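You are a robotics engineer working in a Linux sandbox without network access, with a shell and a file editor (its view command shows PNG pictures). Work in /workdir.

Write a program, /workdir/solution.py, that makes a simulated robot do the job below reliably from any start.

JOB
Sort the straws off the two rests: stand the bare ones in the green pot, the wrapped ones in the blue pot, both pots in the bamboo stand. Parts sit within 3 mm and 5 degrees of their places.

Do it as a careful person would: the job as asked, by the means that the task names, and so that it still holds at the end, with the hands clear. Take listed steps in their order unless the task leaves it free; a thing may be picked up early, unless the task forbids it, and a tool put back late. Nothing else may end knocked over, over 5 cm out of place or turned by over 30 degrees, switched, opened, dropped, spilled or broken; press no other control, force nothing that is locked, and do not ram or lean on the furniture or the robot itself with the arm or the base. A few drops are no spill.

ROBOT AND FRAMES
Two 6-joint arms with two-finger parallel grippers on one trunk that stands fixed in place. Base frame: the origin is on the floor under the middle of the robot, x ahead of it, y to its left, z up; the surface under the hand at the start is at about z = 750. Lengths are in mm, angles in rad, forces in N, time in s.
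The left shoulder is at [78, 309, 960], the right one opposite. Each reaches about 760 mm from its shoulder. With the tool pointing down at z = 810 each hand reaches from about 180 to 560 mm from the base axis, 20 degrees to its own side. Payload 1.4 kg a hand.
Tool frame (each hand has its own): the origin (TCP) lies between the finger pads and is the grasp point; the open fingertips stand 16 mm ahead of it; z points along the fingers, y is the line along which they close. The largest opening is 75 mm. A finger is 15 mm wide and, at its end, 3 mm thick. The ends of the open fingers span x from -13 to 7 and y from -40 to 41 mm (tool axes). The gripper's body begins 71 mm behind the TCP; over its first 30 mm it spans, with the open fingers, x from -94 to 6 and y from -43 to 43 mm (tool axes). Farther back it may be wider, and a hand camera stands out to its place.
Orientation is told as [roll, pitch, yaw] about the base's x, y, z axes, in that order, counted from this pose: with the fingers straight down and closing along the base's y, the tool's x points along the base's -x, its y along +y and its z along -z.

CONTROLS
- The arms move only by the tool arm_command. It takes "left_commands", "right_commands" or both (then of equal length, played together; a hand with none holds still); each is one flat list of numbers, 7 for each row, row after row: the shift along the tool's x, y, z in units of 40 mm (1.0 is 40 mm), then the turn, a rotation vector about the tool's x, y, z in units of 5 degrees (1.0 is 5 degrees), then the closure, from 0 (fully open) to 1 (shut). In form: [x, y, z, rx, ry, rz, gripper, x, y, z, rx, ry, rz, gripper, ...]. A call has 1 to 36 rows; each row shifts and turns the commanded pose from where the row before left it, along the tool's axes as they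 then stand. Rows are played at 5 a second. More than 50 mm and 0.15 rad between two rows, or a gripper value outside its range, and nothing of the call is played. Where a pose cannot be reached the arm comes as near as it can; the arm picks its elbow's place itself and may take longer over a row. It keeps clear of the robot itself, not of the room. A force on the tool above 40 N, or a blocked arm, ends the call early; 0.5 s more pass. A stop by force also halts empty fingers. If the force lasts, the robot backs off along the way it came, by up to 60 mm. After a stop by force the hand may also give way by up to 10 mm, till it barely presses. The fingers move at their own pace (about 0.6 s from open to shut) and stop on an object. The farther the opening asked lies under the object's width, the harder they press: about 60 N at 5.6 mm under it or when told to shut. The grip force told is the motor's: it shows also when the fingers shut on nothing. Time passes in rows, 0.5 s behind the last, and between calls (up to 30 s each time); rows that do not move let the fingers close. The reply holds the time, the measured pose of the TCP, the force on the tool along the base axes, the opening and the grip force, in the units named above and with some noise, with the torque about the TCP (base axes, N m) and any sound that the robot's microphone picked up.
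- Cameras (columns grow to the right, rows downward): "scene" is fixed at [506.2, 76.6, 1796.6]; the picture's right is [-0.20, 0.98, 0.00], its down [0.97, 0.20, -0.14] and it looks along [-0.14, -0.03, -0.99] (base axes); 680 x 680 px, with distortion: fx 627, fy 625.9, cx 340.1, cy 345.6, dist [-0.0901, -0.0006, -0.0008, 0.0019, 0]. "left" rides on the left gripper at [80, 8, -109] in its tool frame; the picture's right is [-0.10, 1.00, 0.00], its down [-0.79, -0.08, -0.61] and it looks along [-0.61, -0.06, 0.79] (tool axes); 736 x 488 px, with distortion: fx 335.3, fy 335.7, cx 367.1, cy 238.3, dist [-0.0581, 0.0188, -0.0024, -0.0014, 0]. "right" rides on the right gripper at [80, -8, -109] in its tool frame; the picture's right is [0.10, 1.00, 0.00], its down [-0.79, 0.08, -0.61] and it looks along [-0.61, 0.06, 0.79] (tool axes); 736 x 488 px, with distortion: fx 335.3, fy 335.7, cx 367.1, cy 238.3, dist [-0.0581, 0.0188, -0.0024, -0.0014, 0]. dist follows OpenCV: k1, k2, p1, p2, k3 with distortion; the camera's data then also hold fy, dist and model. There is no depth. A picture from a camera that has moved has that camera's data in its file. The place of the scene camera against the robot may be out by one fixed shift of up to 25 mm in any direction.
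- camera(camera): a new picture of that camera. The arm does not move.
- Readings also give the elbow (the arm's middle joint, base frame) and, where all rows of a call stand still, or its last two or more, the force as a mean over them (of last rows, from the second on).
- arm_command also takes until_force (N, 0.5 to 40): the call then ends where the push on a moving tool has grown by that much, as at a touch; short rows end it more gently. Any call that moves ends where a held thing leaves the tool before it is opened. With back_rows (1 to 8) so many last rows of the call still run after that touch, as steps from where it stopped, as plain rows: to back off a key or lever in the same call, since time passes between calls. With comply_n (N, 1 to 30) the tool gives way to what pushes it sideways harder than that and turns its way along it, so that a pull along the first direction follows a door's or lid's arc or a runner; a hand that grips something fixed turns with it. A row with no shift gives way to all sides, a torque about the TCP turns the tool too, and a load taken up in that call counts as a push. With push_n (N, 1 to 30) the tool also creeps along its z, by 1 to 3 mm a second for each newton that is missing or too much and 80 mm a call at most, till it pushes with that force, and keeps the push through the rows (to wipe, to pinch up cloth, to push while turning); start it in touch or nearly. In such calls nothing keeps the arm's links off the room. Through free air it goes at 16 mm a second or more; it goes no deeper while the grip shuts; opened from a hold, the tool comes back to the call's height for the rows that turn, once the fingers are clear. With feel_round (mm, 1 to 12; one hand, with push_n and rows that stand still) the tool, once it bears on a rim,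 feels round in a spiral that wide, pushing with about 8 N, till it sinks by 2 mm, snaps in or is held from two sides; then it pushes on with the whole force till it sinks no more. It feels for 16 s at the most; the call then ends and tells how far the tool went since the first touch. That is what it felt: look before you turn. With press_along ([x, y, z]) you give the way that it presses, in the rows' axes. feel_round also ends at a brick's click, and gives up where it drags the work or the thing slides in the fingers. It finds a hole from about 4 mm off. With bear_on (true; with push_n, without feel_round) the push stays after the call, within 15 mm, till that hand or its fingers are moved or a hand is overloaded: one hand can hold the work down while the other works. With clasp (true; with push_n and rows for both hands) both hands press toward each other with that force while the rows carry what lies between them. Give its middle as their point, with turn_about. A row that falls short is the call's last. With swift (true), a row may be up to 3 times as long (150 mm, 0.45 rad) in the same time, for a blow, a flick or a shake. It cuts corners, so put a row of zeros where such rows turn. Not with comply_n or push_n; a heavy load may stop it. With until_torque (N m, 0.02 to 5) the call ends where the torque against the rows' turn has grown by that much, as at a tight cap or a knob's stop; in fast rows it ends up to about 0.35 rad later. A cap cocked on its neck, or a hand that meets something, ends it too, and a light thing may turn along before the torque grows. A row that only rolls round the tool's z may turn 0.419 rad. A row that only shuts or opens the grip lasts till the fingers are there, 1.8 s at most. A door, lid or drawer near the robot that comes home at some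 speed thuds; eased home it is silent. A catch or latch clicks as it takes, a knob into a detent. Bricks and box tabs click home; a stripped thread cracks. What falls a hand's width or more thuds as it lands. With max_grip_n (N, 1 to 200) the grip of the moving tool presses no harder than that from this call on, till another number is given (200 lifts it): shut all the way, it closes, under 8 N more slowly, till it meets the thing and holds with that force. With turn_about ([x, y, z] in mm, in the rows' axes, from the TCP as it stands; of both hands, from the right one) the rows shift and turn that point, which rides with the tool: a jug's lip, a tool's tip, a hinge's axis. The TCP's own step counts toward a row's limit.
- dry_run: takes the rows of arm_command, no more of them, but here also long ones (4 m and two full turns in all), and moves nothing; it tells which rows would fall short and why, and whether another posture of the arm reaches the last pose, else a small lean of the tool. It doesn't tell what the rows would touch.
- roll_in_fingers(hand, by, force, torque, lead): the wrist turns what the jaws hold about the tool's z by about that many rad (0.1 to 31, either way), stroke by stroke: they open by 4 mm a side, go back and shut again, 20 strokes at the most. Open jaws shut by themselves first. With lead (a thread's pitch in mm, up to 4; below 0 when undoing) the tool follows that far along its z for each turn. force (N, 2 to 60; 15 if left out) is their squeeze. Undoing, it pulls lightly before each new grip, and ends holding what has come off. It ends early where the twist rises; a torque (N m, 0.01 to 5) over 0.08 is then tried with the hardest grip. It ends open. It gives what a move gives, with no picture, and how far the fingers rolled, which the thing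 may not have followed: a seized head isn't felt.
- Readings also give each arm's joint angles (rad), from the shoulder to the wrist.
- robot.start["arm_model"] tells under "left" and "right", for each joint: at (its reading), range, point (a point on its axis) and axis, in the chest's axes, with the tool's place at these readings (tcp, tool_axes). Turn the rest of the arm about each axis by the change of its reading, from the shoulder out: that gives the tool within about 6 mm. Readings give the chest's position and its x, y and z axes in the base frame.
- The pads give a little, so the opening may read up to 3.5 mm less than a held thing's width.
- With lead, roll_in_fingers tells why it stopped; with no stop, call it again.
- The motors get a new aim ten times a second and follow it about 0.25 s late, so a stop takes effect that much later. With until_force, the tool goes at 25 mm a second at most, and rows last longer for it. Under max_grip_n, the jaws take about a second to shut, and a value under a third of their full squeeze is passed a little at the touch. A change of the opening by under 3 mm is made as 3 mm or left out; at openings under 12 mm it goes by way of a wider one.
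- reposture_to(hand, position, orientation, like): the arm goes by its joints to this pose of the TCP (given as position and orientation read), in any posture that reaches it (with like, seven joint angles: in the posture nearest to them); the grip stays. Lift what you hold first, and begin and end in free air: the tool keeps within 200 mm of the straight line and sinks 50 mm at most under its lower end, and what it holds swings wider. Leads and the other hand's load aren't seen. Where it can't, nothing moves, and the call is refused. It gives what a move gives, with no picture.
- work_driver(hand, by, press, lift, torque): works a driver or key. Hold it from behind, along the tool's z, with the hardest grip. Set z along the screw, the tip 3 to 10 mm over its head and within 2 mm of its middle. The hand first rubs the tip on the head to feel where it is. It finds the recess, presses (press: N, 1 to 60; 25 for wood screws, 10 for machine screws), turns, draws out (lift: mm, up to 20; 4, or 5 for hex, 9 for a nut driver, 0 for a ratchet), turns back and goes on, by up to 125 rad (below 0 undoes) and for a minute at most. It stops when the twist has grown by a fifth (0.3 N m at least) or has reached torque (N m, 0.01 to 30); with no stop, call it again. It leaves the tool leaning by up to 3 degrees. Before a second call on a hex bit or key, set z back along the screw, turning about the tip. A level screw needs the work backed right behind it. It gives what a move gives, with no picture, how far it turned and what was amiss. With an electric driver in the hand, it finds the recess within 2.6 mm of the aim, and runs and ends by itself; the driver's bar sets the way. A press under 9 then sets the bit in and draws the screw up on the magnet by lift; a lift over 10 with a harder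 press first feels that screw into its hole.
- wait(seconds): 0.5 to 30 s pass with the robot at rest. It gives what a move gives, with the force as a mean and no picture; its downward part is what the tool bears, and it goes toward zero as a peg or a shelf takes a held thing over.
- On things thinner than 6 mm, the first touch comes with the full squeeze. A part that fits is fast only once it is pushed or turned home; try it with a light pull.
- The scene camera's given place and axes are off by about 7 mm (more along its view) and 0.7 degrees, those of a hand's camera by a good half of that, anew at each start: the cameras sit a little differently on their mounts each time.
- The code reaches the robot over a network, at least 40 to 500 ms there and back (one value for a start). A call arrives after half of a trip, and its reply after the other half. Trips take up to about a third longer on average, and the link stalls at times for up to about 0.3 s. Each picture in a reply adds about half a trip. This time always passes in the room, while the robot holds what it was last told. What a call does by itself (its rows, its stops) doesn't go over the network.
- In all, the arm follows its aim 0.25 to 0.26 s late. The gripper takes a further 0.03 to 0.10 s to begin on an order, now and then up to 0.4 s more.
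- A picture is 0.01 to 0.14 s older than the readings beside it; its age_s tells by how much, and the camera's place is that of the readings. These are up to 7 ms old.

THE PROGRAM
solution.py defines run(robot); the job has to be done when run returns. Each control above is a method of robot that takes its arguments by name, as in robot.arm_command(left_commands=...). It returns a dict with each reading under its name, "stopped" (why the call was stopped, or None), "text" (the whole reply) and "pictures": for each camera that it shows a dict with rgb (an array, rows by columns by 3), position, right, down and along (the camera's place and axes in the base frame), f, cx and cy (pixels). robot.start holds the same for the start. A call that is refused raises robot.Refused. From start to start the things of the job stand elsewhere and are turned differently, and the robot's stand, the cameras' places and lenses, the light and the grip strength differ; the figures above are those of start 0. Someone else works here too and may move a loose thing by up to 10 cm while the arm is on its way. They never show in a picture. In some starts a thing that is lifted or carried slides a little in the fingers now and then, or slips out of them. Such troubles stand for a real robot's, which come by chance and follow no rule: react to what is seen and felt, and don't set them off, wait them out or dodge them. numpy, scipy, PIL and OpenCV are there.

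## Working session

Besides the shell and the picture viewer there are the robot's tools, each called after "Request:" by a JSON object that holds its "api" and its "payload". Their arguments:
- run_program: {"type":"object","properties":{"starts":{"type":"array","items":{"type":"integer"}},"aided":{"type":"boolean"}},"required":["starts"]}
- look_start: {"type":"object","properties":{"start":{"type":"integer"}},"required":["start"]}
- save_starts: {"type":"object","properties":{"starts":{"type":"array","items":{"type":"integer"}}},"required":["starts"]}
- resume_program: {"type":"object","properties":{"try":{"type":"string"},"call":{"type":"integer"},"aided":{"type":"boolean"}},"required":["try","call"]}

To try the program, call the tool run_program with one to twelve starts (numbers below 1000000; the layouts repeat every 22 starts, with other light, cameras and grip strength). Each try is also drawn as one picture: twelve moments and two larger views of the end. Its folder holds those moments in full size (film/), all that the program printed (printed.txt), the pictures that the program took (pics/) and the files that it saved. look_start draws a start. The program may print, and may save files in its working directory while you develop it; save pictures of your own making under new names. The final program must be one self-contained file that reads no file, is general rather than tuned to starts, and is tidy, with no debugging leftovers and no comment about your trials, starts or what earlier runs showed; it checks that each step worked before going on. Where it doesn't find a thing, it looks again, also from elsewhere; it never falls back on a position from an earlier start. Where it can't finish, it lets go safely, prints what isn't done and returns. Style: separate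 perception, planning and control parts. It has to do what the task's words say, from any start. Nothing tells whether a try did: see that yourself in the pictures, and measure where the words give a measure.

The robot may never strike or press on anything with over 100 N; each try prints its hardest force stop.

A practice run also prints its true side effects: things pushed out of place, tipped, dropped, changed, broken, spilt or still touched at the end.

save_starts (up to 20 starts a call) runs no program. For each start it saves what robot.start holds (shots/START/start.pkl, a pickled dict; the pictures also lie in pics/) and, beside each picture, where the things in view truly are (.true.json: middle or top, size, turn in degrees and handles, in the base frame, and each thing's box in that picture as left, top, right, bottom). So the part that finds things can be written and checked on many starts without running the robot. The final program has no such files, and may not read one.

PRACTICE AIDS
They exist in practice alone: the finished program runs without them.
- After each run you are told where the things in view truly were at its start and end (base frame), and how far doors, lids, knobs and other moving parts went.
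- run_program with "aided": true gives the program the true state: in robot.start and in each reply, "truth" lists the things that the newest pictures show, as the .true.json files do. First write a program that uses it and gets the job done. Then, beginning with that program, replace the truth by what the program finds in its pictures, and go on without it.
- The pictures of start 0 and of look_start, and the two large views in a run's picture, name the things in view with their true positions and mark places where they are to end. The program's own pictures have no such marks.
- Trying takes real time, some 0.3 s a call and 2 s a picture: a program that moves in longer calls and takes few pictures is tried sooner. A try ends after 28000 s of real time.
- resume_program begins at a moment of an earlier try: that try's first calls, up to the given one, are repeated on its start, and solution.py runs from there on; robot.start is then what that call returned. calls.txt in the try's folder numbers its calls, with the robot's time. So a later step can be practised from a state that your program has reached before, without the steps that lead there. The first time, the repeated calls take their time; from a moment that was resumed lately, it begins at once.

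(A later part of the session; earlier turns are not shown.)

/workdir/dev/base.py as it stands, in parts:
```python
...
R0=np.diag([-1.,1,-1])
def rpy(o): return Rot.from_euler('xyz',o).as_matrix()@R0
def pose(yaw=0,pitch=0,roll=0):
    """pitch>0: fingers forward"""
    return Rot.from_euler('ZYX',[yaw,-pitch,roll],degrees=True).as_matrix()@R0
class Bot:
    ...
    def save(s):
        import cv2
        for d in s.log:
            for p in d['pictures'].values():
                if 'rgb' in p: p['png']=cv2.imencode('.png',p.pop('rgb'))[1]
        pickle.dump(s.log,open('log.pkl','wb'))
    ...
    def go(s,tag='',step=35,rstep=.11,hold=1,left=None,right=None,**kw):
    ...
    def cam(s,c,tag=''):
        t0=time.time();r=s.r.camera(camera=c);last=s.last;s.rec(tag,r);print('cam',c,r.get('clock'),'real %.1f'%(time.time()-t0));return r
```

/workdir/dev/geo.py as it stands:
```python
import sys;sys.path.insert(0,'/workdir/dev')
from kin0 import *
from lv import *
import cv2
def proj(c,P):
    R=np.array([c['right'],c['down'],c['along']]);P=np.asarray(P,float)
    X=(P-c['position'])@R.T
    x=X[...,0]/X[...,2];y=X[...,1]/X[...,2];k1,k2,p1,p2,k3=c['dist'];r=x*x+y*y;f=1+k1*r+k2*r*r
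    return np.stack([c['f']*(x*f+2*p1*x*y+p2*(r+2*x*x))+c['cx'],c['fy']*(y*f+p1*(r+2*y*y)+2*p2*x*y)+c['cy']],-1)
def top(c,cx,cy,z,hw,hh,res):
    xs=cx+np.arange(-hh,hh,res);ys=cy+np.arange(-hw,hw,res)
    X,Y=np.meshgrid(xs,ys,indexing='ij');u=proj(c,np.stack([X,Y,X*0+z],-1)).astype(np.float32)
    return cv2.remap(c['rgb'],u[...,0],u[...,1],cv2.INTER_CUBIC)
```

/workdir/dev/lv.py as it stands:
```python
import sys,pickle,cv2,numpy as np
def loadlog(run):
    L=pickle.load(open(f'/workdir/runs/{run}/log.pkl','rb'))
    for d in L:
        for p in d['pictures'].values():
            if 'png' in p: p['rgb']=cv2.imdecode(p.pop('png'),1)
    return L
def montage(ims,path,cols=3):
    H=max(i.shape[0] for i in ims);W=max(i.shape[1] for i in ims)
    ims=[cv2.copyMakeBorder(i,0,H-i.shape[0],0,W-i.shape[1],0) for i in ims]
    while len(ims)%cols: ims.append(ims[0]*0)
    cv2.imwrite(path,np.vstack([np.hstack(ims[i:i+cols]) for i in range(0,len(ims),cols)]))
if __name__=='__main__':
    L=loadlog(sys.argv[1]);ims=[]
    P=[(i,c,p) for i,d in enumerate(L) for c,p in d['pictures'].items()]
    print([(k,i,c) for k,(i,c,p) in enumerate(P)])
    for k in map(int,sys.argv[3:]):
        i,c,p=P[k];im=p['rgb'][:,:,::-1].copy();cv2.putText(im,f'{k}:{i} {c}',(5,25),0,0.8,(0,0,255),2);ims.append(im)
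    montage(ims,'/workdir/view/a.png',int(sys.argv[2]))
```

View /workdir/view/a.png

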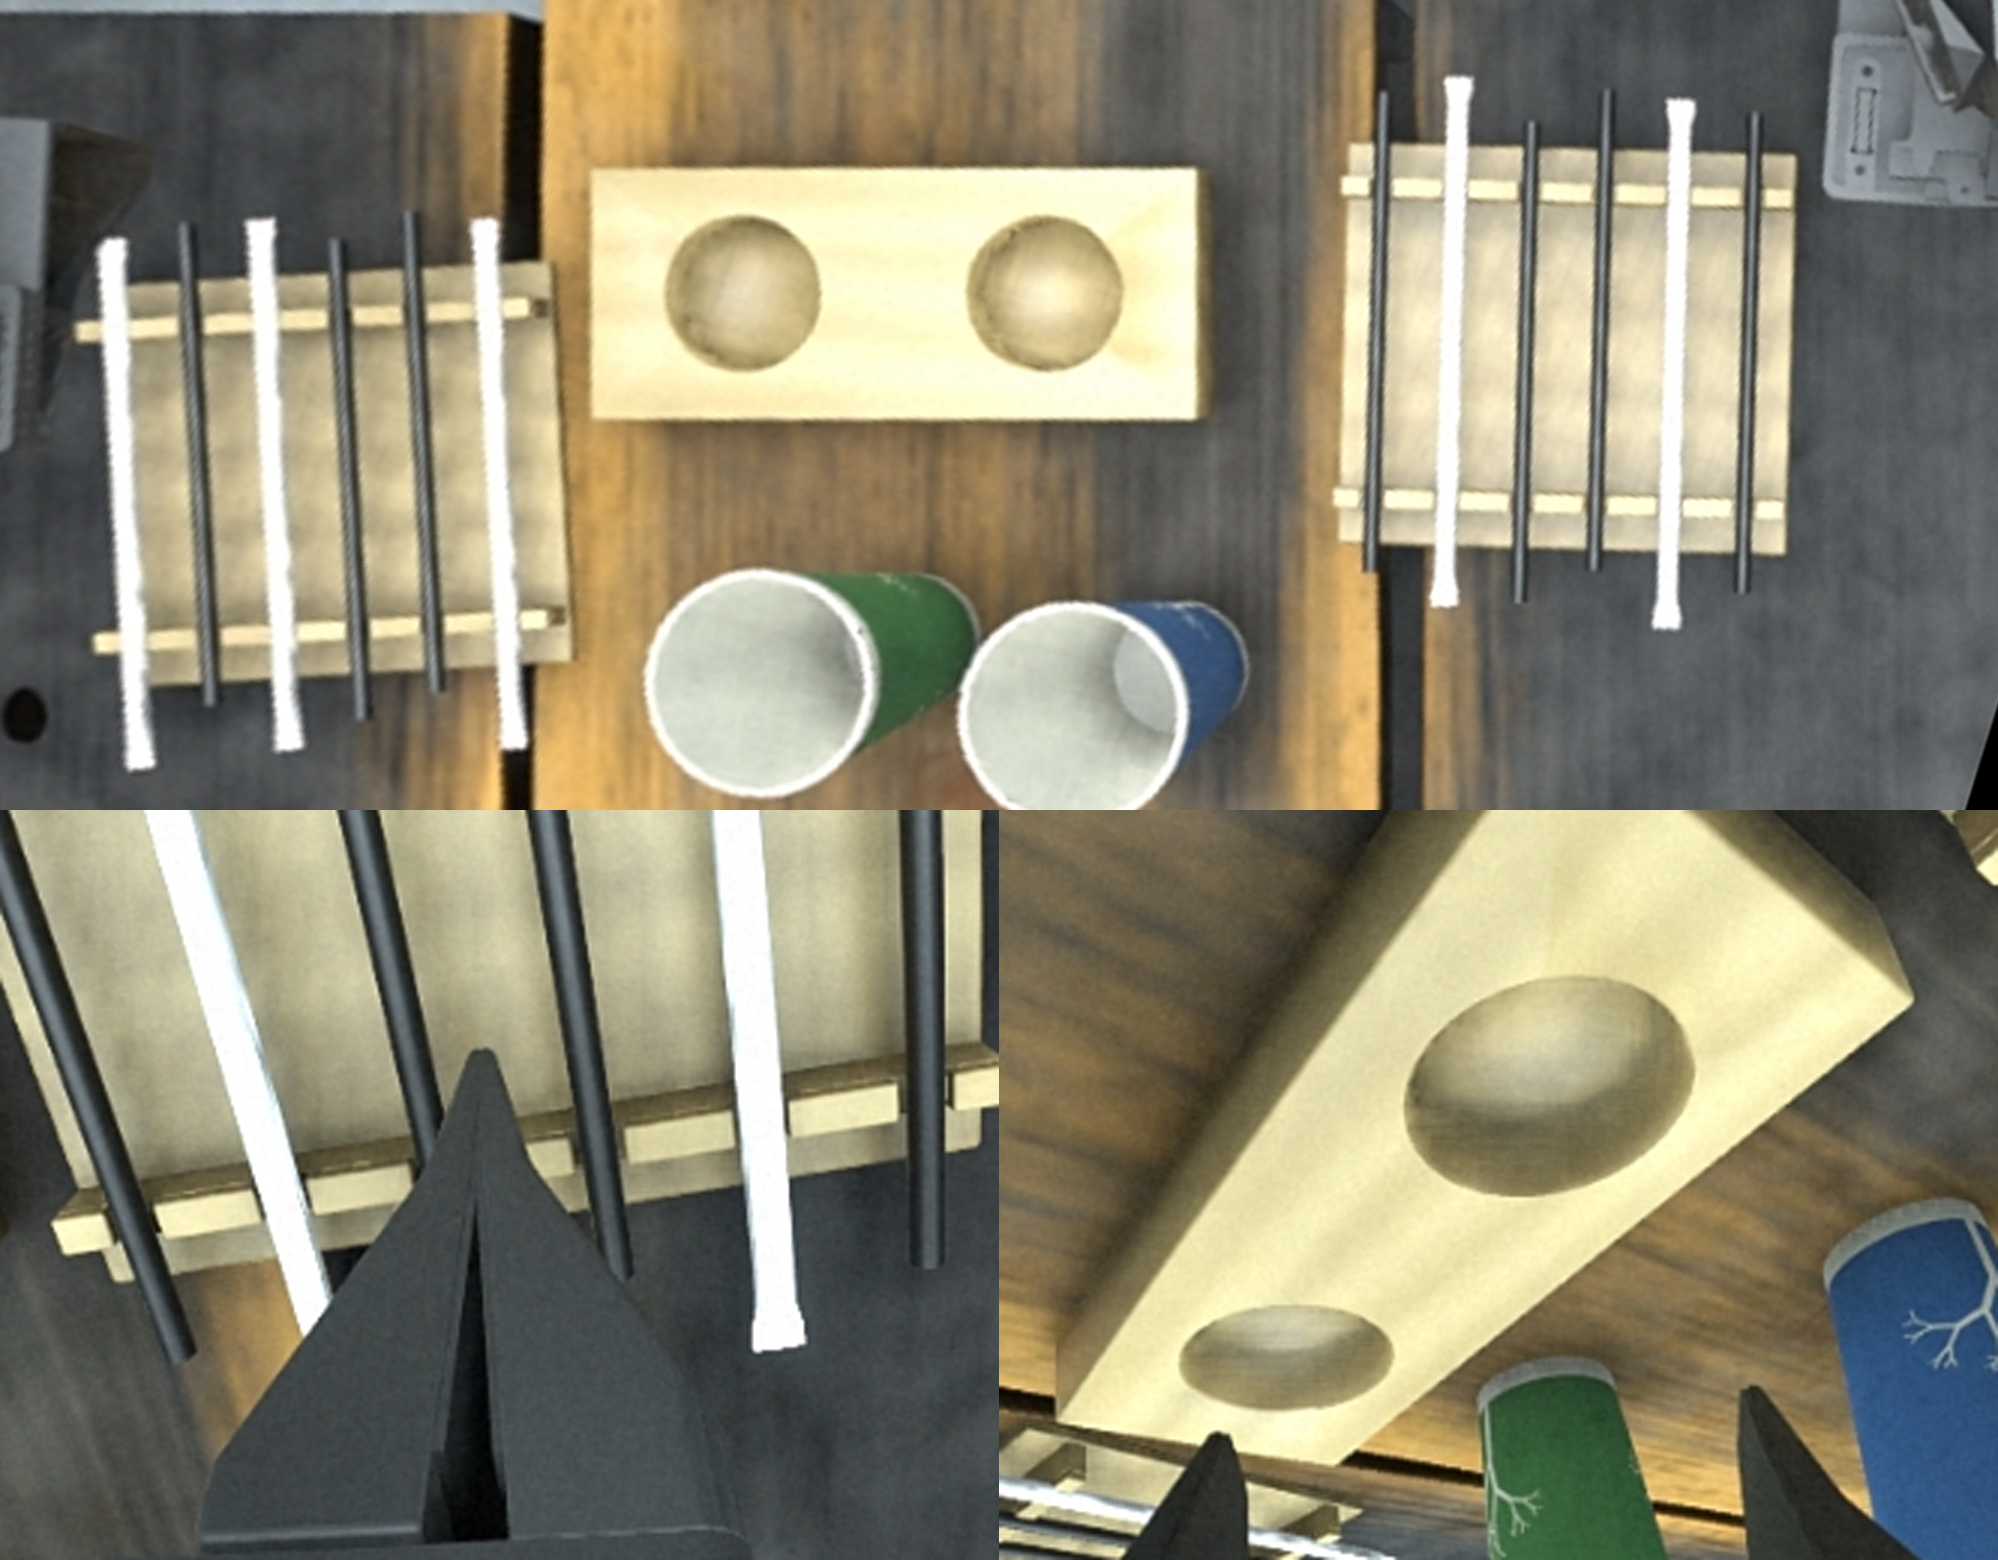

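```bash
cd /workdir; cat >> dev/base.py <<'E'

def Ry(a): c,s=np.cos(a),np.sin(a);return np.array([[c,0,s],[0,1,0],[-s,0,c]])
def Rx(a): c,s=np.cos(a),np.sin(a);return np.array([[1,0,0],[0,c,-s],[0,s,c]])
def Rz(a): c,s=np.cos(a),np.sin(a);return np.array([[c,-s,0],[s,c,0],[0,0,1]])
LO=np.array([-2.583,-1.536,0.035,-1.536,0.035,-2.059]);HI=np.array([3.019,2.059,3.054,1.536,3.107,2.059])
def FK(h,q):
    s=1 if h=='left' else -1
    R=Rz(-s*q[0]);p=np.array([60,300*s,960.])+R@[20,0,0]
    R=R@Ry(q[1]);p=p+R@[0,0,264]
    R=R@Ry(q[2]-np.pi/2);p=p+R@[245,0,60]
    R=R@Ry(q[3]-np.pi/2);p=p+R@[0,0,-74]
    R=R@Rx(s*(q[4]-np.pi/2))@Rz(s*q[5]);p=p+R@[-44,0,-166.3]
    return p,R@R0
def IK(h,p,R):
    s=1 if h=='left' else -1
    W=np.array(p)-R@[44,0,166.3]-[60,300*s,960]
    psi=np.arctan2(W[1],W[0]);M=Rz(-psi)@R@R0
    b=np.arctan2(M[0,2],M[2,2]);c=-np.arcsin(M[1,2]);d=np.arctan2(M[1,0],M[1,1])
    r=np.hypot(W[0],W[1])-20+74*np.sin(b);z=W[2]+74*np.cos(b)
    L1,L2=264,np.hypot(245,60);D=np.hypot(r,z)
    if D>L1+L2-1 or D<20: return None
    q2=np.arctan2(r,z)-np.arccos((L1**2+D*D-L2**2)/(2*L1*D))
    q3=np.arccos((D*D-L1**2-L2**2)/(2*L1*L2))+np.arctan2(60,245)
    return np.array([-s*psi,q2,q3,b+np.pi-q2-q3,np.pi/2+s*c,s*d])
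def ok(h,p,R,m=.04):
    q=IK(h,p,R);return q is not None and (q>LO+m).all() and (q<HI-m).all()
def Q(r,h): return np.delete(np.array(r[h+'_joint angles']),2)
E
cat > dev/e2.py <<'E'
def run(robot):
    b=Bot(robot)
    rng=np.random.default_rng(1)
    T=robot.start['truth'];T=T['things'] if isinstance(T,dict) else T
    def both(tag,p,yaw,pitch,roll=0,g=0):
        a=dict(left=(np.array(p,float),pose(yaw,pitch,roll),g),right=(np.array(p)*[1,-1,1],pose(-yaw,pitch,-roll),g))
        if not ok('left',*a['left'][:2]): print('skip',p,yaw,pitch);return
        b.go(tag,**a);b.cam('left',tag);b.cam('right',tag)
    try:
        for g in (0,.33,.66,.97):
            both('finger',[230,480,960],60,0,0,g)
        both('c',[330,300,960],-10,0)
        both('c',[400,200,960],-20,0)
        both('c',[400,130,900],-30,5)
        both('c',[400,130,900],-70,5)
        both('c',[400,150,900],20,5)
        both('c',[440,300,860],0,0)
        both('c',[500,300,860],0,5)
        both('c',[440,300,860],-30,0,20)
        both('c',[440,300,860],0,0,-25)
        both('c',[420,150,950],-25,30)
        both('c',[300,200,900],-25,30)
        both('c',[300,200,900],-25,50)
        both('c',[360,200,900],-15,60)
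        both('c',[350,300,1000],-15,20)
        both('c',[500,380,980],-60,20)
        both('c',[620,330,900],-85,25)
        both('c',[440,400,880],-60,20)
        both('c',[400,200,960],-20,0)
        both('c',[400,300,1000],-20,30)
        for R,p in ((pose(0,0),[420,-40,940]),(pose(0,70),[480,-40,960]),(pose(45,70),[450,-40,960])):
          for g in (0,.9):
            b.go('look',left=([420,150,1020],pose(-85,50),0),right=(p,R,g));b.cam('left','look')
        b.cam('scene')
    finally: b.save()
E
cat dev/base.py dev/e2.py > solution.py; python3 - <<'E'
import sys;sys.path.insert(0,'/workdir/dev')
from base import *
from lv import *
for d in loadlog('004_start0'):
    if 'left_position' in d:
        for h in('left','right'):
            p,R=FK(h,Q(d,h));print(p-d[h+'_position'],np.degrees(Rot.from_matrix(R@rpy(d[h+'_orientation']).T).as_rotvec()),np.abs(IK(h,p,R)-Q(d,h)).max().round(5),Q(d,h))
E
```

```text
[-0.23 -0.02  0.28] [ 0.08 -0.02  0.  ] 0.0 [-0.46  0.09  1.77  1.29  1.58 -0.45]
[0.28 0.15 0.35] [-0.03 -0.04  0.06] 0.0 [0.22 0.14 1.7  1.3  1.57 0.21]
[ 0.19 -0.2   0.24] [ 0.11 -0.07  0.12] 0.0 [-0.46  0.09  1.77  1.28  1.58 -0.45]
[ 0.21 -0.04  0.36] [ 0.03 -0.03  0.  ] 0.0 [0.21 0.14 1.7  1.3  1.57 0.21]
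[ 0.19 -0.2   0.24] [ 0.11 -0.07  0.12] 0.0 [-0.46  0.09  1.77  1.28  1.58 -0.45]
[ 0.21 -0.04  0.36] [ 0.03 -0.03  0.  ] 0.0 [0.21 0.14 1.7  1.3  1.57 0.21]
[0.   0.09 0.31] [-0.02 -0.03 -0.  ] 0.0 [0.1  0.62 1.32 1.19 1.57 0.09]
[0.2  0.1  0.05] [ 0.03 -0.04 -0.06] 0.0 [0.05 0.8  1.04 1.29 1.57 0.22]
[-0.1   0.09  0.31] [ 0.1  -0.03  0.  ] 0.0 [0.1  0.62 1.32 1.19 1.57 0.09]
[-0.03  0.1  -0.75] [ 0.02  0.08 -0.  ] 0.0 [0.05 0.8  1.04 1.29 1.57 0.22]
[ 0.13 -0.34  0.18] [ 0.11 -0.03 -0.11] 0.0 [0.09 0.78 1.38 0.98 1.57 0.09]
[-0.29  0.1   0.4 ] [-0.05  0.05  0.  ] 0.0 [0.05 0.96 1.05 1.14 1.57 0.22]
[0.19 0.08 0.16] [ 0.06 -0.13 -0.08] 0.0 [0.09 1.1  0.86 1.44 1.55 0.08]
[-0.3  -0.53 -0.21] [ 0.04  0.03 -0.03] 0.0 [0.04 1.25 0.54 1.53 1.54 0.21]
[0.02 0.14 0.04] [-0.    0.08 -0.04] 0.0 [ 0.01  0.15  2.22  0.41  1.14 -0.97]
[ 0.08  0.5  -0.22] [ 0.   -0.02  0.08] 0.0 [ 0.    0.12  2.34  0.25  1.16 -1.  ]
[ 0.16 -0.46  0.52] [-0.05 -0.03 -0.04] 0.0 [ 0.54  0.15  2.08  0.33  1.49 -0.24]
[ 0.29  0.06 -0.  ] [-0.08  0.    0.1 ] 0.0 [ 0.18 -0.1   2.58 -0.16  1.2  -0.51]
[ 0.05  0.14 -0.28] [-0.05 -0.   -0.07] 0.0 [ 0.41 -0.04  1.88  0.73  1.43 -0.34]
[0.25 0.33 0.71] [ 0.06 -0.11 -0.  ] 0.0 [ 0.22 -0.37  2.34  0.33  1.22 -0.48]
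[ 0.35 -0.18  0.64] [-0.11 -0.12 -0.04] 0.0 [ 0.33  0.36  1.51  0.88  1.18 -0.91]
[-0.17  0.02  0.  ] [-0.04  0.07  0.04] 0.0 [ 0.76  0.09  2.33 -0.62  2.15  0.06]
[-0.19 -0.03 -0.32] [-0.04  0.09 -0.03] 0.0 [ 0.33  0.36  1.51  0.88  1.18 -0.91]
[ 0.07 -0.26  0.01] [ 0.01 -0.01 -0.07] 0.0 [ 0.76  0.1   2.33 -0.63  2.16  0.07]
```

Request:
{"api": "run_program", "payload": {"starts": [0,8,14], "aided": true}}

```text
start 0: the program ran to its end; ended at 70 s after 79 calls; force stops 0; side effects: none; picture: runs/005_start0/film.png
truly, at the start (base frame, mm): green paper pot middle [578.0, -66.0, 824.0], turned 13.0 degrees; bare straw middle [428.0, 243.0, 771.0], turned -88.0 degrees; bare straw middle [418.0, 336.0, 771.0], turned -88.0 degrees; bare straw middle [465.0, -221.0, 771.0], turned -101.0 degrees; bare straw middle [447.0, -312.0, 771.0], turned -101.0 degrees; bare straw middle [420.0, 181.0, 772.0], turned -88.0 degrees; bare straw middle [469.0, -253.0, 771.0], turned -101.0 degrees; bare straw middle [413.0, 273.0, 771.0], turned -88.0 degrees; blue paper pot middle [633.0, 70.0, 824.0], turned -74.0 degrees; sleeved straw middle [425.0, 305.0, 772.0], turned -88.0 degrees; sleeved straw middle [456.0, -346.0, 772.0], turned -101.0 degrees; sleeved straw middle [422.0, 212.0, 772.0], turned -88.0 degrees; sleeved straw middle [486.0, -194.0, 772.0], turned -101.0 degrees; sleeved straw middle [463.0, -284.0, 772.0], turned -101.0 degrees; straw rest middle [463.0, -268.0, 761.0], turned -101.0 degrees; straw rest middle [421.0, 258.0, 761.0], turned -88.0 degrees
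truly, at the end (base frame, mm): green paper pot middle [578.0, -66.0, 824.0], turned 13.0 degrees; bare straw middle [428.0, 243.0, 771.0], turned -88.0 degrees; bare straw middle [418.0, 336.0, 771.0], turned -88.0 degrees; bare straw middle [465.0, -221.0, 771.0], turned -101.0 degrees; bare straw middle [447.0, -312.0, 771.0], turned -101.0 degrees; bare straw middle [420.0, 181.0, 772.0], turned -88.0 degrees; bare straw middle [469.0, -253.0, 771.0], turned -101.0 degrees; bare straw middle [413.0, 273.0, 771.0], turned -88.0 degrees; blue paper pot middle [633.0, 70.0, 824.0], turned -74.0 degrees; sleeved straw middle [425.0, 305.0, 772.0], turned -88.0 degrees; sleeved straw middle [456.0, -346.0, 772.0], turned -101.0 degrees; sleeved straw middle [422.0, 212.0, 772.0], turned -88.0 degrees; sleeved straw middle [486.0, -194.0, 772.0], turned -101.0 degrees; sleeved straw middle [463.0, -284.0, 772.0], turned -101.0 degrees; bamboo stand middle [445.0, 20.0, 765.0], turned -90.0 degrees; straw rest middle [421.0, 258.0, 761.0], turned -88.0 degrees
[-1.6  0.7  1.8] rot [-0.19  0.48 -0.3 ] F [2.7, -1.8, -0.7] w 74.8 0.0 None []
cam left None real 1.0
cam right None real 0.8
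c left t 52.6 real 0.8 cmd [400. 200. 960.] err [ 2.   0.6 -1.2] rot [-0.2  -0.05 -0.34] F [-4.7, 0.6, -0.9] w 75.0 0.1 None []
c right t 52.6 real 0.8 cmd [ 400. -200.  960.] err [-2.1  1.9  1.6] rot [ 0.31 -0.01 -0.  ] F [-3.4, -1.2, -1.4] w 74.8 0.2 None []
cam left None real 0.8
cam right None real 0.8
c left t 55.0 real 0.6 cmd [ 400.  300. 1000.] err [-2.3  0.  -0.6] rot [0.35 0.52 0.6 ] F [1.2, 0.3, -0.8] w 75.0 0.1 None []
c right t 55.0 real 0.6 cmd [ 400. -300. 1000.] err [-2.  -0.5 -2.5] rot [-0.4   0.38 -0.55] F [1.8, -0.2, 1.6] w 74.8 0.0 None []
cam left None real 1.1
cam right None real 0.7
look left t 58.3 real 0.9 cmd [ 420.  150. 1020.] err [-0.6  2.  -0.3] rot [ 0.11 -0.18  0.54] F [-4.4, -0.4, -1.9] w 75.0 0.0 None []
look right t 58.3 real 0.9 cmd [420. -40. 940.] err [ -1.  -10.1   2.6] rot [ 0.13 -1.37  0.92] F [-5.5, -4.5, -1.6] w 74.8 0.0 None []
cam left None real 1.0
look left t 60.0 real 0.4 cmd [ 420.  150. 1020.] err [-0.6  1.9 -0.3] rot [ 0.12 -0.25  0.51] F [-4.0, -0.1, -0.9] w 75.0 0.0 None []
look right t 60.0 real 0.4 cmd [420. -40. 940.] err [-1.5 -9.7  2.4] rot [ 0.35 -1.26  0.58] F [-3.6, -2.0, -1.3] w 6.8 0.2 None []
cam left None real 1.0
look left t 63.5 real 1.0 cmd [ 420.  150. 1020.] err [-0.5  1.8 -0.2] rot [ 0.12 -0.25  0.51] F [-1.9, 0.3, -0.5] w 75.0 0.0 None []
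look right t 63.5 real 1.0 cmd [480. -40. 960.] err [-1.  -9.3  1.4] rot [ 0.49 -0.94  0.43] F [-0.2, 0.1, 1.5] w 75.0 0.0 None []
cam left None real 0.8
look left t 65.2 real 0.5 cmd [ 420.  150. 1020.] err [-0.4  1.8 -0.2] rot [ 0.12 -0.25  0.51] F [-2.4, -0.8, -1.2] w 75.0 0.0 None []
look right t 65.2 real 0.5 cmd [480. -40. 960.] err [-1.2 -9.3  1.8] rot [ 0.26 -0.93  0.35] F [-0.2, 0.2, -0.4] w 7.2 0.0 None []
cam left None real 1.0
look left t 67.9 real 0.9 cmd [ 420.  150. 1020.] err [-0.4  1.8 -0.2] rot [ 0.12 -0.25  0.51] F [-2.2, 0.4, -1.0] w 75.0 0.0 None []
look right t 67.9 real 0.9 cmd [450. -40. 960.] err [-0.2 -9.5  1.3] rot [ 0.43 -0.98  0.33] F [-2.3, 0.2, -1.3] w 75.0 0.0 None []
cam left None real 0.7
look left t 69.6 real 0.5 cmd [ 420.  150. 1020.] err [-0.4  1.8 -0.2] rot [ 0.12 -0.25  0.51] F [-1.4, 0.6, -0.7] w 75.0 0.1 None []
look right t 69.6 real 0.5 cmd [450. -40. 960.] err [-0.8 -9.   0.9] rot [ 0.45 -0.95  0.38] F [0.2, 0.7, 0.0] w 6.8 0.0 None []
cam left None real 0.8
cam scene None real 0.9

start 8: the program ran to its end; ended at 60 s after 79 calls; force stops 0; side effects: none; picture: runs/005_start8/film.png
truly, at the start (base frame, mm): green paper pot middle [665.0, -51.0, 824.0], turned 24.0 degrees; bare straw middle [494.0, 283.0, 771.0], turned -85.0 degrees; bare straw middle [480.0, 375.0, 771.0], turned -85.0 degrees; bare straw middle [480.0, -223.0, 771.0], turned -97.0 degrees; bare straw middle [469.0, -315.0, 771.0], turned -97.0 degrees; bare straw middle [489.0, 220.0, 771.0], turned -85.0 degrees; bare straw middle [486.0, -255.0, 771.0], turned -97.0 degrees; bare straw middle [478.0, 312.0, 771.0], turned -85.0 degrees; blue paper pot middle [625.0, 118.0, 824.0], turned -59.0 degrees; sleeved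 straw middle [488.0, 344.0, 772.0], turned -85.0 degrees; sleeved straw middle [480.0, -348.0, 772.0], turned -97.0 degrees; sleeved straw middle [489.0, 251.0, 772.0], turned -85.0 degrees; sleeved straw middle [499.0, -194.0, 772.0], turned -97.0 degrees; sleeved straw middle [483.0, -286.0, 772.0], turned -97.0 degrees; straw rest middle [487.0, 297.0, 761.0], turned -85.0 degrees; straw rest middle [482.0, -270.0, 761.0], turned -97.0 degrees
truly, at the end (base frame, mm): green paper pot middle [665.0, -51.0, 824.0], turned 24.0 degrees; bare straw middle [494.0, 283.0, 771.0], turned -85.0 degrees; bare straw middle [480.0, 375.0, 771.0], turned -85.0 degrees; bare straw middle [480.0, -223.0, 771.0], turned -97.0 degrees; bare straw middle [469.0, -315.0, 771.0], turned -97.0 degrees; bare straw middle [489.0, 220.0, 771.0], turned -85.0 degrees; bare straw middle [486.0, -255.0, 771.0], turned -97.0 degrees; bare straw middle [478.0, 312.0, 771.0], turned -85.0 degrees; blue paper pot middle [625.0, 118.0, 824.0], turned -59.0 degrees; sleeved straw middle [488.0, 344.0, 772.0], turned -85.0 degrees; sleeved straw middle [480.0, -348.0, 772.0], turned -97.0 degrees; sleeved straw middle [489.0, 251.0, 772.0], turned -85.0 degrees; sleeved straw middle [499.0, -194.0, 772.0], turned -97.0 degrees; sleeved straw middle [483.0, -286.0, 772.0], turned -97.0 degrees; bamboo stand middle [445.0, 20.0, 765.0], turned -90.0 degrees; straw rest middle [482.0, -270.0, 761.0], turned -97.0 degrees
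. -400.  880.] err [-1.4  0.5 -1.1] rot [-0.14  0.33 -0.51] F [3.7, -1.4, 0.0] w 74.7 0.0 None []
cam left None real 0.7
cam right None real 0.8
c left t 45.1 real 0.8 cmd [400. 200. 960.] err [ 0.3 -0.9  0.4] rot [-0.44  0.28 -0.22] F [0.4, -1.2, 0.5] w 75.0 0.1 None []
c right t 45.1 real 0.8 cmd [ 400. -200.  960.] err [ 0.6  1.4 -0.5] rot [ 0.06 -0.16  0.11] F [-2.9, -1.4, -2.0] w 74.7 0.0 None []
cam left None real 0.7
cam right None real 0.7
c left t 47.1 real 0.6 cmd [ 400.  300. 1000.] err [-1.5  0.6 -1.2] rot [0.46 0.54 0.32] F [2.9, 0.0, 2.1] w 75.0 0.1 None []
c right t 47.1 real 0.6 cmd [ 400. -300. 1000.] err [-0.7  0.1 -1.9] rot [-0.16  0.16 -0.46] F [2.2, 0.5, 1.4] w 74.7 0.1 None []
cam left None real 1.2
cam right None real 0.7
look left t 50.1 real 0.9 cmd [ 420.  150. 1020.] err [-0.1  0.9 -1.1] rot [0.32 0.03 0.72] F [-2.3, 0.7, -1.4] w 75.0 0.0 None []
look right t 50.1 real 0.9 cmd [420. -40. 940.] err [15.5 -0.9 -2.4] rot [ 2.21 -4.86  0.78] F [-6.1, -3.6, -3.9] w 74.7 0.1 None []
cam left None real 1.0
look left t 51.6 real 0.4 cmd [ 420.  150. 1020.] err [ 0.   0.6 -0.9] rot [0.32 0.03 0.6 ] F [-2.7, 0.5, -1.6] w 75.0 0.1 None []
look right t 51.6 real 0.4 cmd [420. -40. 940.] err [15.3 -0.6 -2.4] rot [ 2.31 -4.92  0.5 ] F [-2.1, -1.2, -1.8] w 6.6 0.1 None []
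cam left None real 0.6
look left t 54.8 real 1.0 cmd [ 420.  150. 1020.] err [ 0.   0.5 -0.8] rot [0.32 0.03 0.6 ] F [-2.6, -0.5, -1.6] w 75.0 0.0 None []
look right t 54.8 real 1.0 cmd [480. -40. 960.] err [-0.9 -8.5  2.8] rot [ 0.62 -1.11  0.47] F [-0.5, 0.6, 0.4] w 74.6 0.1 None []
cam left None real 1.0
look left t 56.3 real 0.4 cmd [ 420.  150. 1020.] err [ 0.1  0.5 -0.8] rot [0.32 0.03 0.6 ] F [-1.8, 0.7, -1.1] w 75.0 0.0 None []
look right t 56.3 real 0.4 cmd [480. -40. 960.] err [-0.8 -8.9  2.3] rot [ 0.32 -0.99  0.52] F [-0.3, -0.7, 1.0] w 7.6 0.1 None []
cam left None real 0.7
look left t 58.8 real 0.7 cmd [ 420.  150. 1020.] err [ 0.1  0.4 -0.7] rot [ 0.33 -0.01  0.65] F [-1.8, -0.2, -1.5] w 75.0 0.0 None []
look right t 58.8 real 0.7 cmd [450. -40. 960.] err [-0.3 -9.2  1.7] rot [ 0.42 -1.32  0.21] F [-0.7, 0.2, -1.3] w 74.9 0.1 None []
cam left None real 0.7
look left t 60.2 real 0.4 cmd [ 420.  150. 1020.] err [ 0.1  0.4 -0.7] rot [ 0.33 -0.01  0.65] F [-1.0, 0.1, -0.4] w 75.0 0.0 None []
look right t 60.2 real 0.4 cmd [450. -40. 960.] err [-0.9 -9.   1.1] rot [ 0.28 -0.97  0.41] F [1.0, 0.9, -1.8] w 8.2 0.0 None []
cam left None real 0.9
cam scene None real 0.8

start 14: the program ran to its end; ended at 85 s after 79 calls; force stops 0; side effects: none; picture: runs/005_start14/film.png
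truly, at the start (base frame, mm): green paper pot middle [643.0, -100.0, 824.0], turned -30.0 degrees; bare straw middle [478.0, 282.0, 771.0], turned -85.0 degrees; bare straw middle [463.0, 374.0, 771.0], turned -85.0 degrees; bare straw middle [470.0, -249.0, 771.0], turned -102.0 degrees; bare straw middle [450.0, -340.0, 771.0], turned -102.0 degrees; bare straw middle [473.0, 219.0, 771.0], turned -85.0 degrees; bare straw middle [473.0, -281.0, 771.0], turned -102.0 degrees; bare straw middle [461.0, 311.0, 771.0], turned -85.0 degrees; blue paper pot middle [621.0, 52.0, 824.0], turned 13.0 degrees; sleeved straw middle [471.0, 343.0, 772.0], turned -85.0 degrees; sleeved straw middle [458.0, -373.0, 772.0], turned -102.0 degrees; sleeved straw middle [473.0, 250.0, 772.0], turned -85.0 degrees; sleeved straw middle [491.0, -221.0, 772.0], turned -102.0 degrees; sleeved straw middle [467.0, -311.0, 772.0], turned -102.0 degrees; straw rest middle [467.0, -296.0, 761.0], turned -102.0 degrees; straw rest middle [470.0, 297.0, 761.0], turned -85.0 degrees
truly, at the end (base frame, mm): green paper pot middle [643.0, -100.0, 824.0], turned -30.0 degrees; bare straw middle [478.0, 282.0, 771.0], turned -85.0 degrees; bare straw middle [463.0, 374.0, 771.0], turned -85.0 degrees; bare straw middle [470.0, -249.0, 771.0], turned -102.0 degrees; bare straw middle [450.0, -340.0, 771.0], turned -102.0 degrees; bare straw middle [473.0, 219.0, 771.0], turned -85.0 degrees; bare straw middle [473.0, -281.0, 771.0], turned -102.0 degrees; bare straw middle [461.0, 311.0, 771.0], turned -85.0 degrees; blue paper pot middle [621.0, 52.0, 824.0], turned 13.0 degrees; sleeved straw middle [471.0, 343.0, 772.0], turned -85.0 degrees; sleeved straw middle [458.0, -373.0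, 772.0], turned -102.0 degrees; sleeved straw middle [473.0, 250.0, 772.0], turned -85.0 degrees; sleeved straw middle [491.0, -221.0, 772.0], turned -102.0 degrees; sleeved straw middle [467.0, -311.0, 772.0], turned -102.0 degrees; bamboo stand middle [445.0, 20.0, 765.0], turned -90.0 degrees; straw rest middle [467.0, -296.0, 761.0], turned -102.0 degrees
880.] err [0.4 2.4 0.1] rot [-0.31  0.49 -0.43] F [4.2, -0.9, -0.3] w 74.5 0.1 None []
cam left None real 0.7
cam right None real 0.8
c left t 63.8 real 0.9 cmd [400. 200. 960.] err [-1.7 -0.8  0.6] rot [-0.42  0.03 -0.17] F [-3.7, 1.0, -0.5] w 74.5 0.1 None []
c right t 63.8 real 0.9 cmd [ 400. -200.  960.] err [0.2 1.5 0.8] rot [ 0.41 -0.28  0.11] F [-4.3, -1.2, -1.1] w 74.5 0.1 None []
cam left None real 1.1
cam right None real 0.8
c left t 66.6 real 0.7 cmd [ 400.  300. 1000.] err [-2.6  1.2  0. ] rot [0.31 0.41 0.38] F [2.6, 0.1, 1.2] w 74.5 0.0 None []
c right t 66.6 real 0.7 cmd [ 400. -300. 1000.] err [-2.2  0.7 -0.7] rot [ 0.02  0.53 -0.58] F [3.7, 0.3, 2.0] w 74.5 0.0 None []
cam left None real 0.8
cam right None real 0.7
look left t 70.5 real 0.9 cmd [ 420.  150. 1020.] err [-1.4  1.8 -2.4] rot [ 0.34 -0.12  0.78] F [-4.9, -0.8, -2.2] w 74.5 0.1 None []
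look right t 70.5 real 0.9 cmd [420. -40. 940.] err [24.4  3.4 -2.1] rot [ 3.64 -7.09  0.74] F [-8.0, -5.7, -4.2] w 74.5 0.1 None []
cam left None real 1.3
look left t 72.5 real 0.5 cmd [ 420.  150. 1020.] err [-1.4  1.3 -2.7] rot [ 0.1  -0.06  0.69] F [-3.0, -0.7, -1.9] w 74.5 0.1 None []
look right t 72.5 real 0.5 cmd [420. -40. 940.] err [30.1  7.3 -0.4] rot [ 4.43 -8.18  0.66] F [-7.0, -5.0, -4.3] w 8.2 0.1 None []
cam left None real 0.7
look left t 76.3 real 1.2 cmd [ 420.  150. 1020.] err [-1.4  1.3 -2.7] rot [ 0.1  -0.06  0.69] F [-1.9, -0.3, -0.3] w 74.5 0.0 None []
look right t 76.3 real 1.2 cmd [480. -40. 960.] err [-2.5 -8.5  2.5] rot [ 0.47 -0.94  0.55] F [0.8, 0.4, 0.8] w 75.0 0.1 None []
cam left None real 1.1
look left t 78.3 real 0.6 cmd [ 420.  150. 1020.] err [-1.3  1.3 -2.7] rot [ 0.1  -0.06  0.69] F [-1.5, -0.1, -0.4] w 74.5 0.1 None []
look right t 78.3 real 0.6 cmd [480. -40. 960.] err [-2.4 -8.9  2.1] rot [ 0.23 -0.82  0.53] F [-0.4, 0.0, -0.6] w 6.9 0.0 None []
cam left None real 0.8
look left t 81.5 real 0.9 cmd [ 420.  150. 1020.] err [-1.3  1.3 -2.7] rot [ 0.1  -0.06  0.69] F [-1.7, -0.5, -0.7] w 74.5 0.0 None []
look right t 81.5 real 0.9 cmd [450. -40. 960.] err [-0.3 -8.5  3.8] rot [ 0.74 -1.15  0.32] F [3.0, 1.0, -1.9] w 74.8 0.0 None []
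cam left None real 1.1
look left t 83.6 real 0.5 cmd [ 420.  150. 1020.] err [-1.3  1.2 -2.7] rot [ 0.1  -0.06  0.69] F [-2.0, -0.4, 0.0] w 74.5 0.1 None []
look right t 83.6 real 0.5 cmd [450. -40. 960.] err [-0.6 -9.1  2.5] rot [ 0.56 -1.    0.38] F [0.8, 0.3, -0.7] w 8.2 0.0 None []
cam left None real 0.7
cam scene None real 0.9
```

```bash
cd /workdir; python3 - <<'E'
import sys;sys.path.insert(0,'/workdir/dev')
from geo import *
L=loadlog('005_start8')
F=[d['pictures']['left']['rgb'] for d in L if d['tag']=='finger' and 'left' in d['pictures']]
K=[d['pictures']['left']['rgb'] for d in L if d['tag']=='look' and 'left' in d['pictures']]
g=lambda im:(255*(im[:,:,::-1]/255.)**.6).astype(np.uint8)
montage([g(x) for x in [F[0],F[2],F[3]]+K],'view/a.png',3)
E
```

```text
(no output)
```

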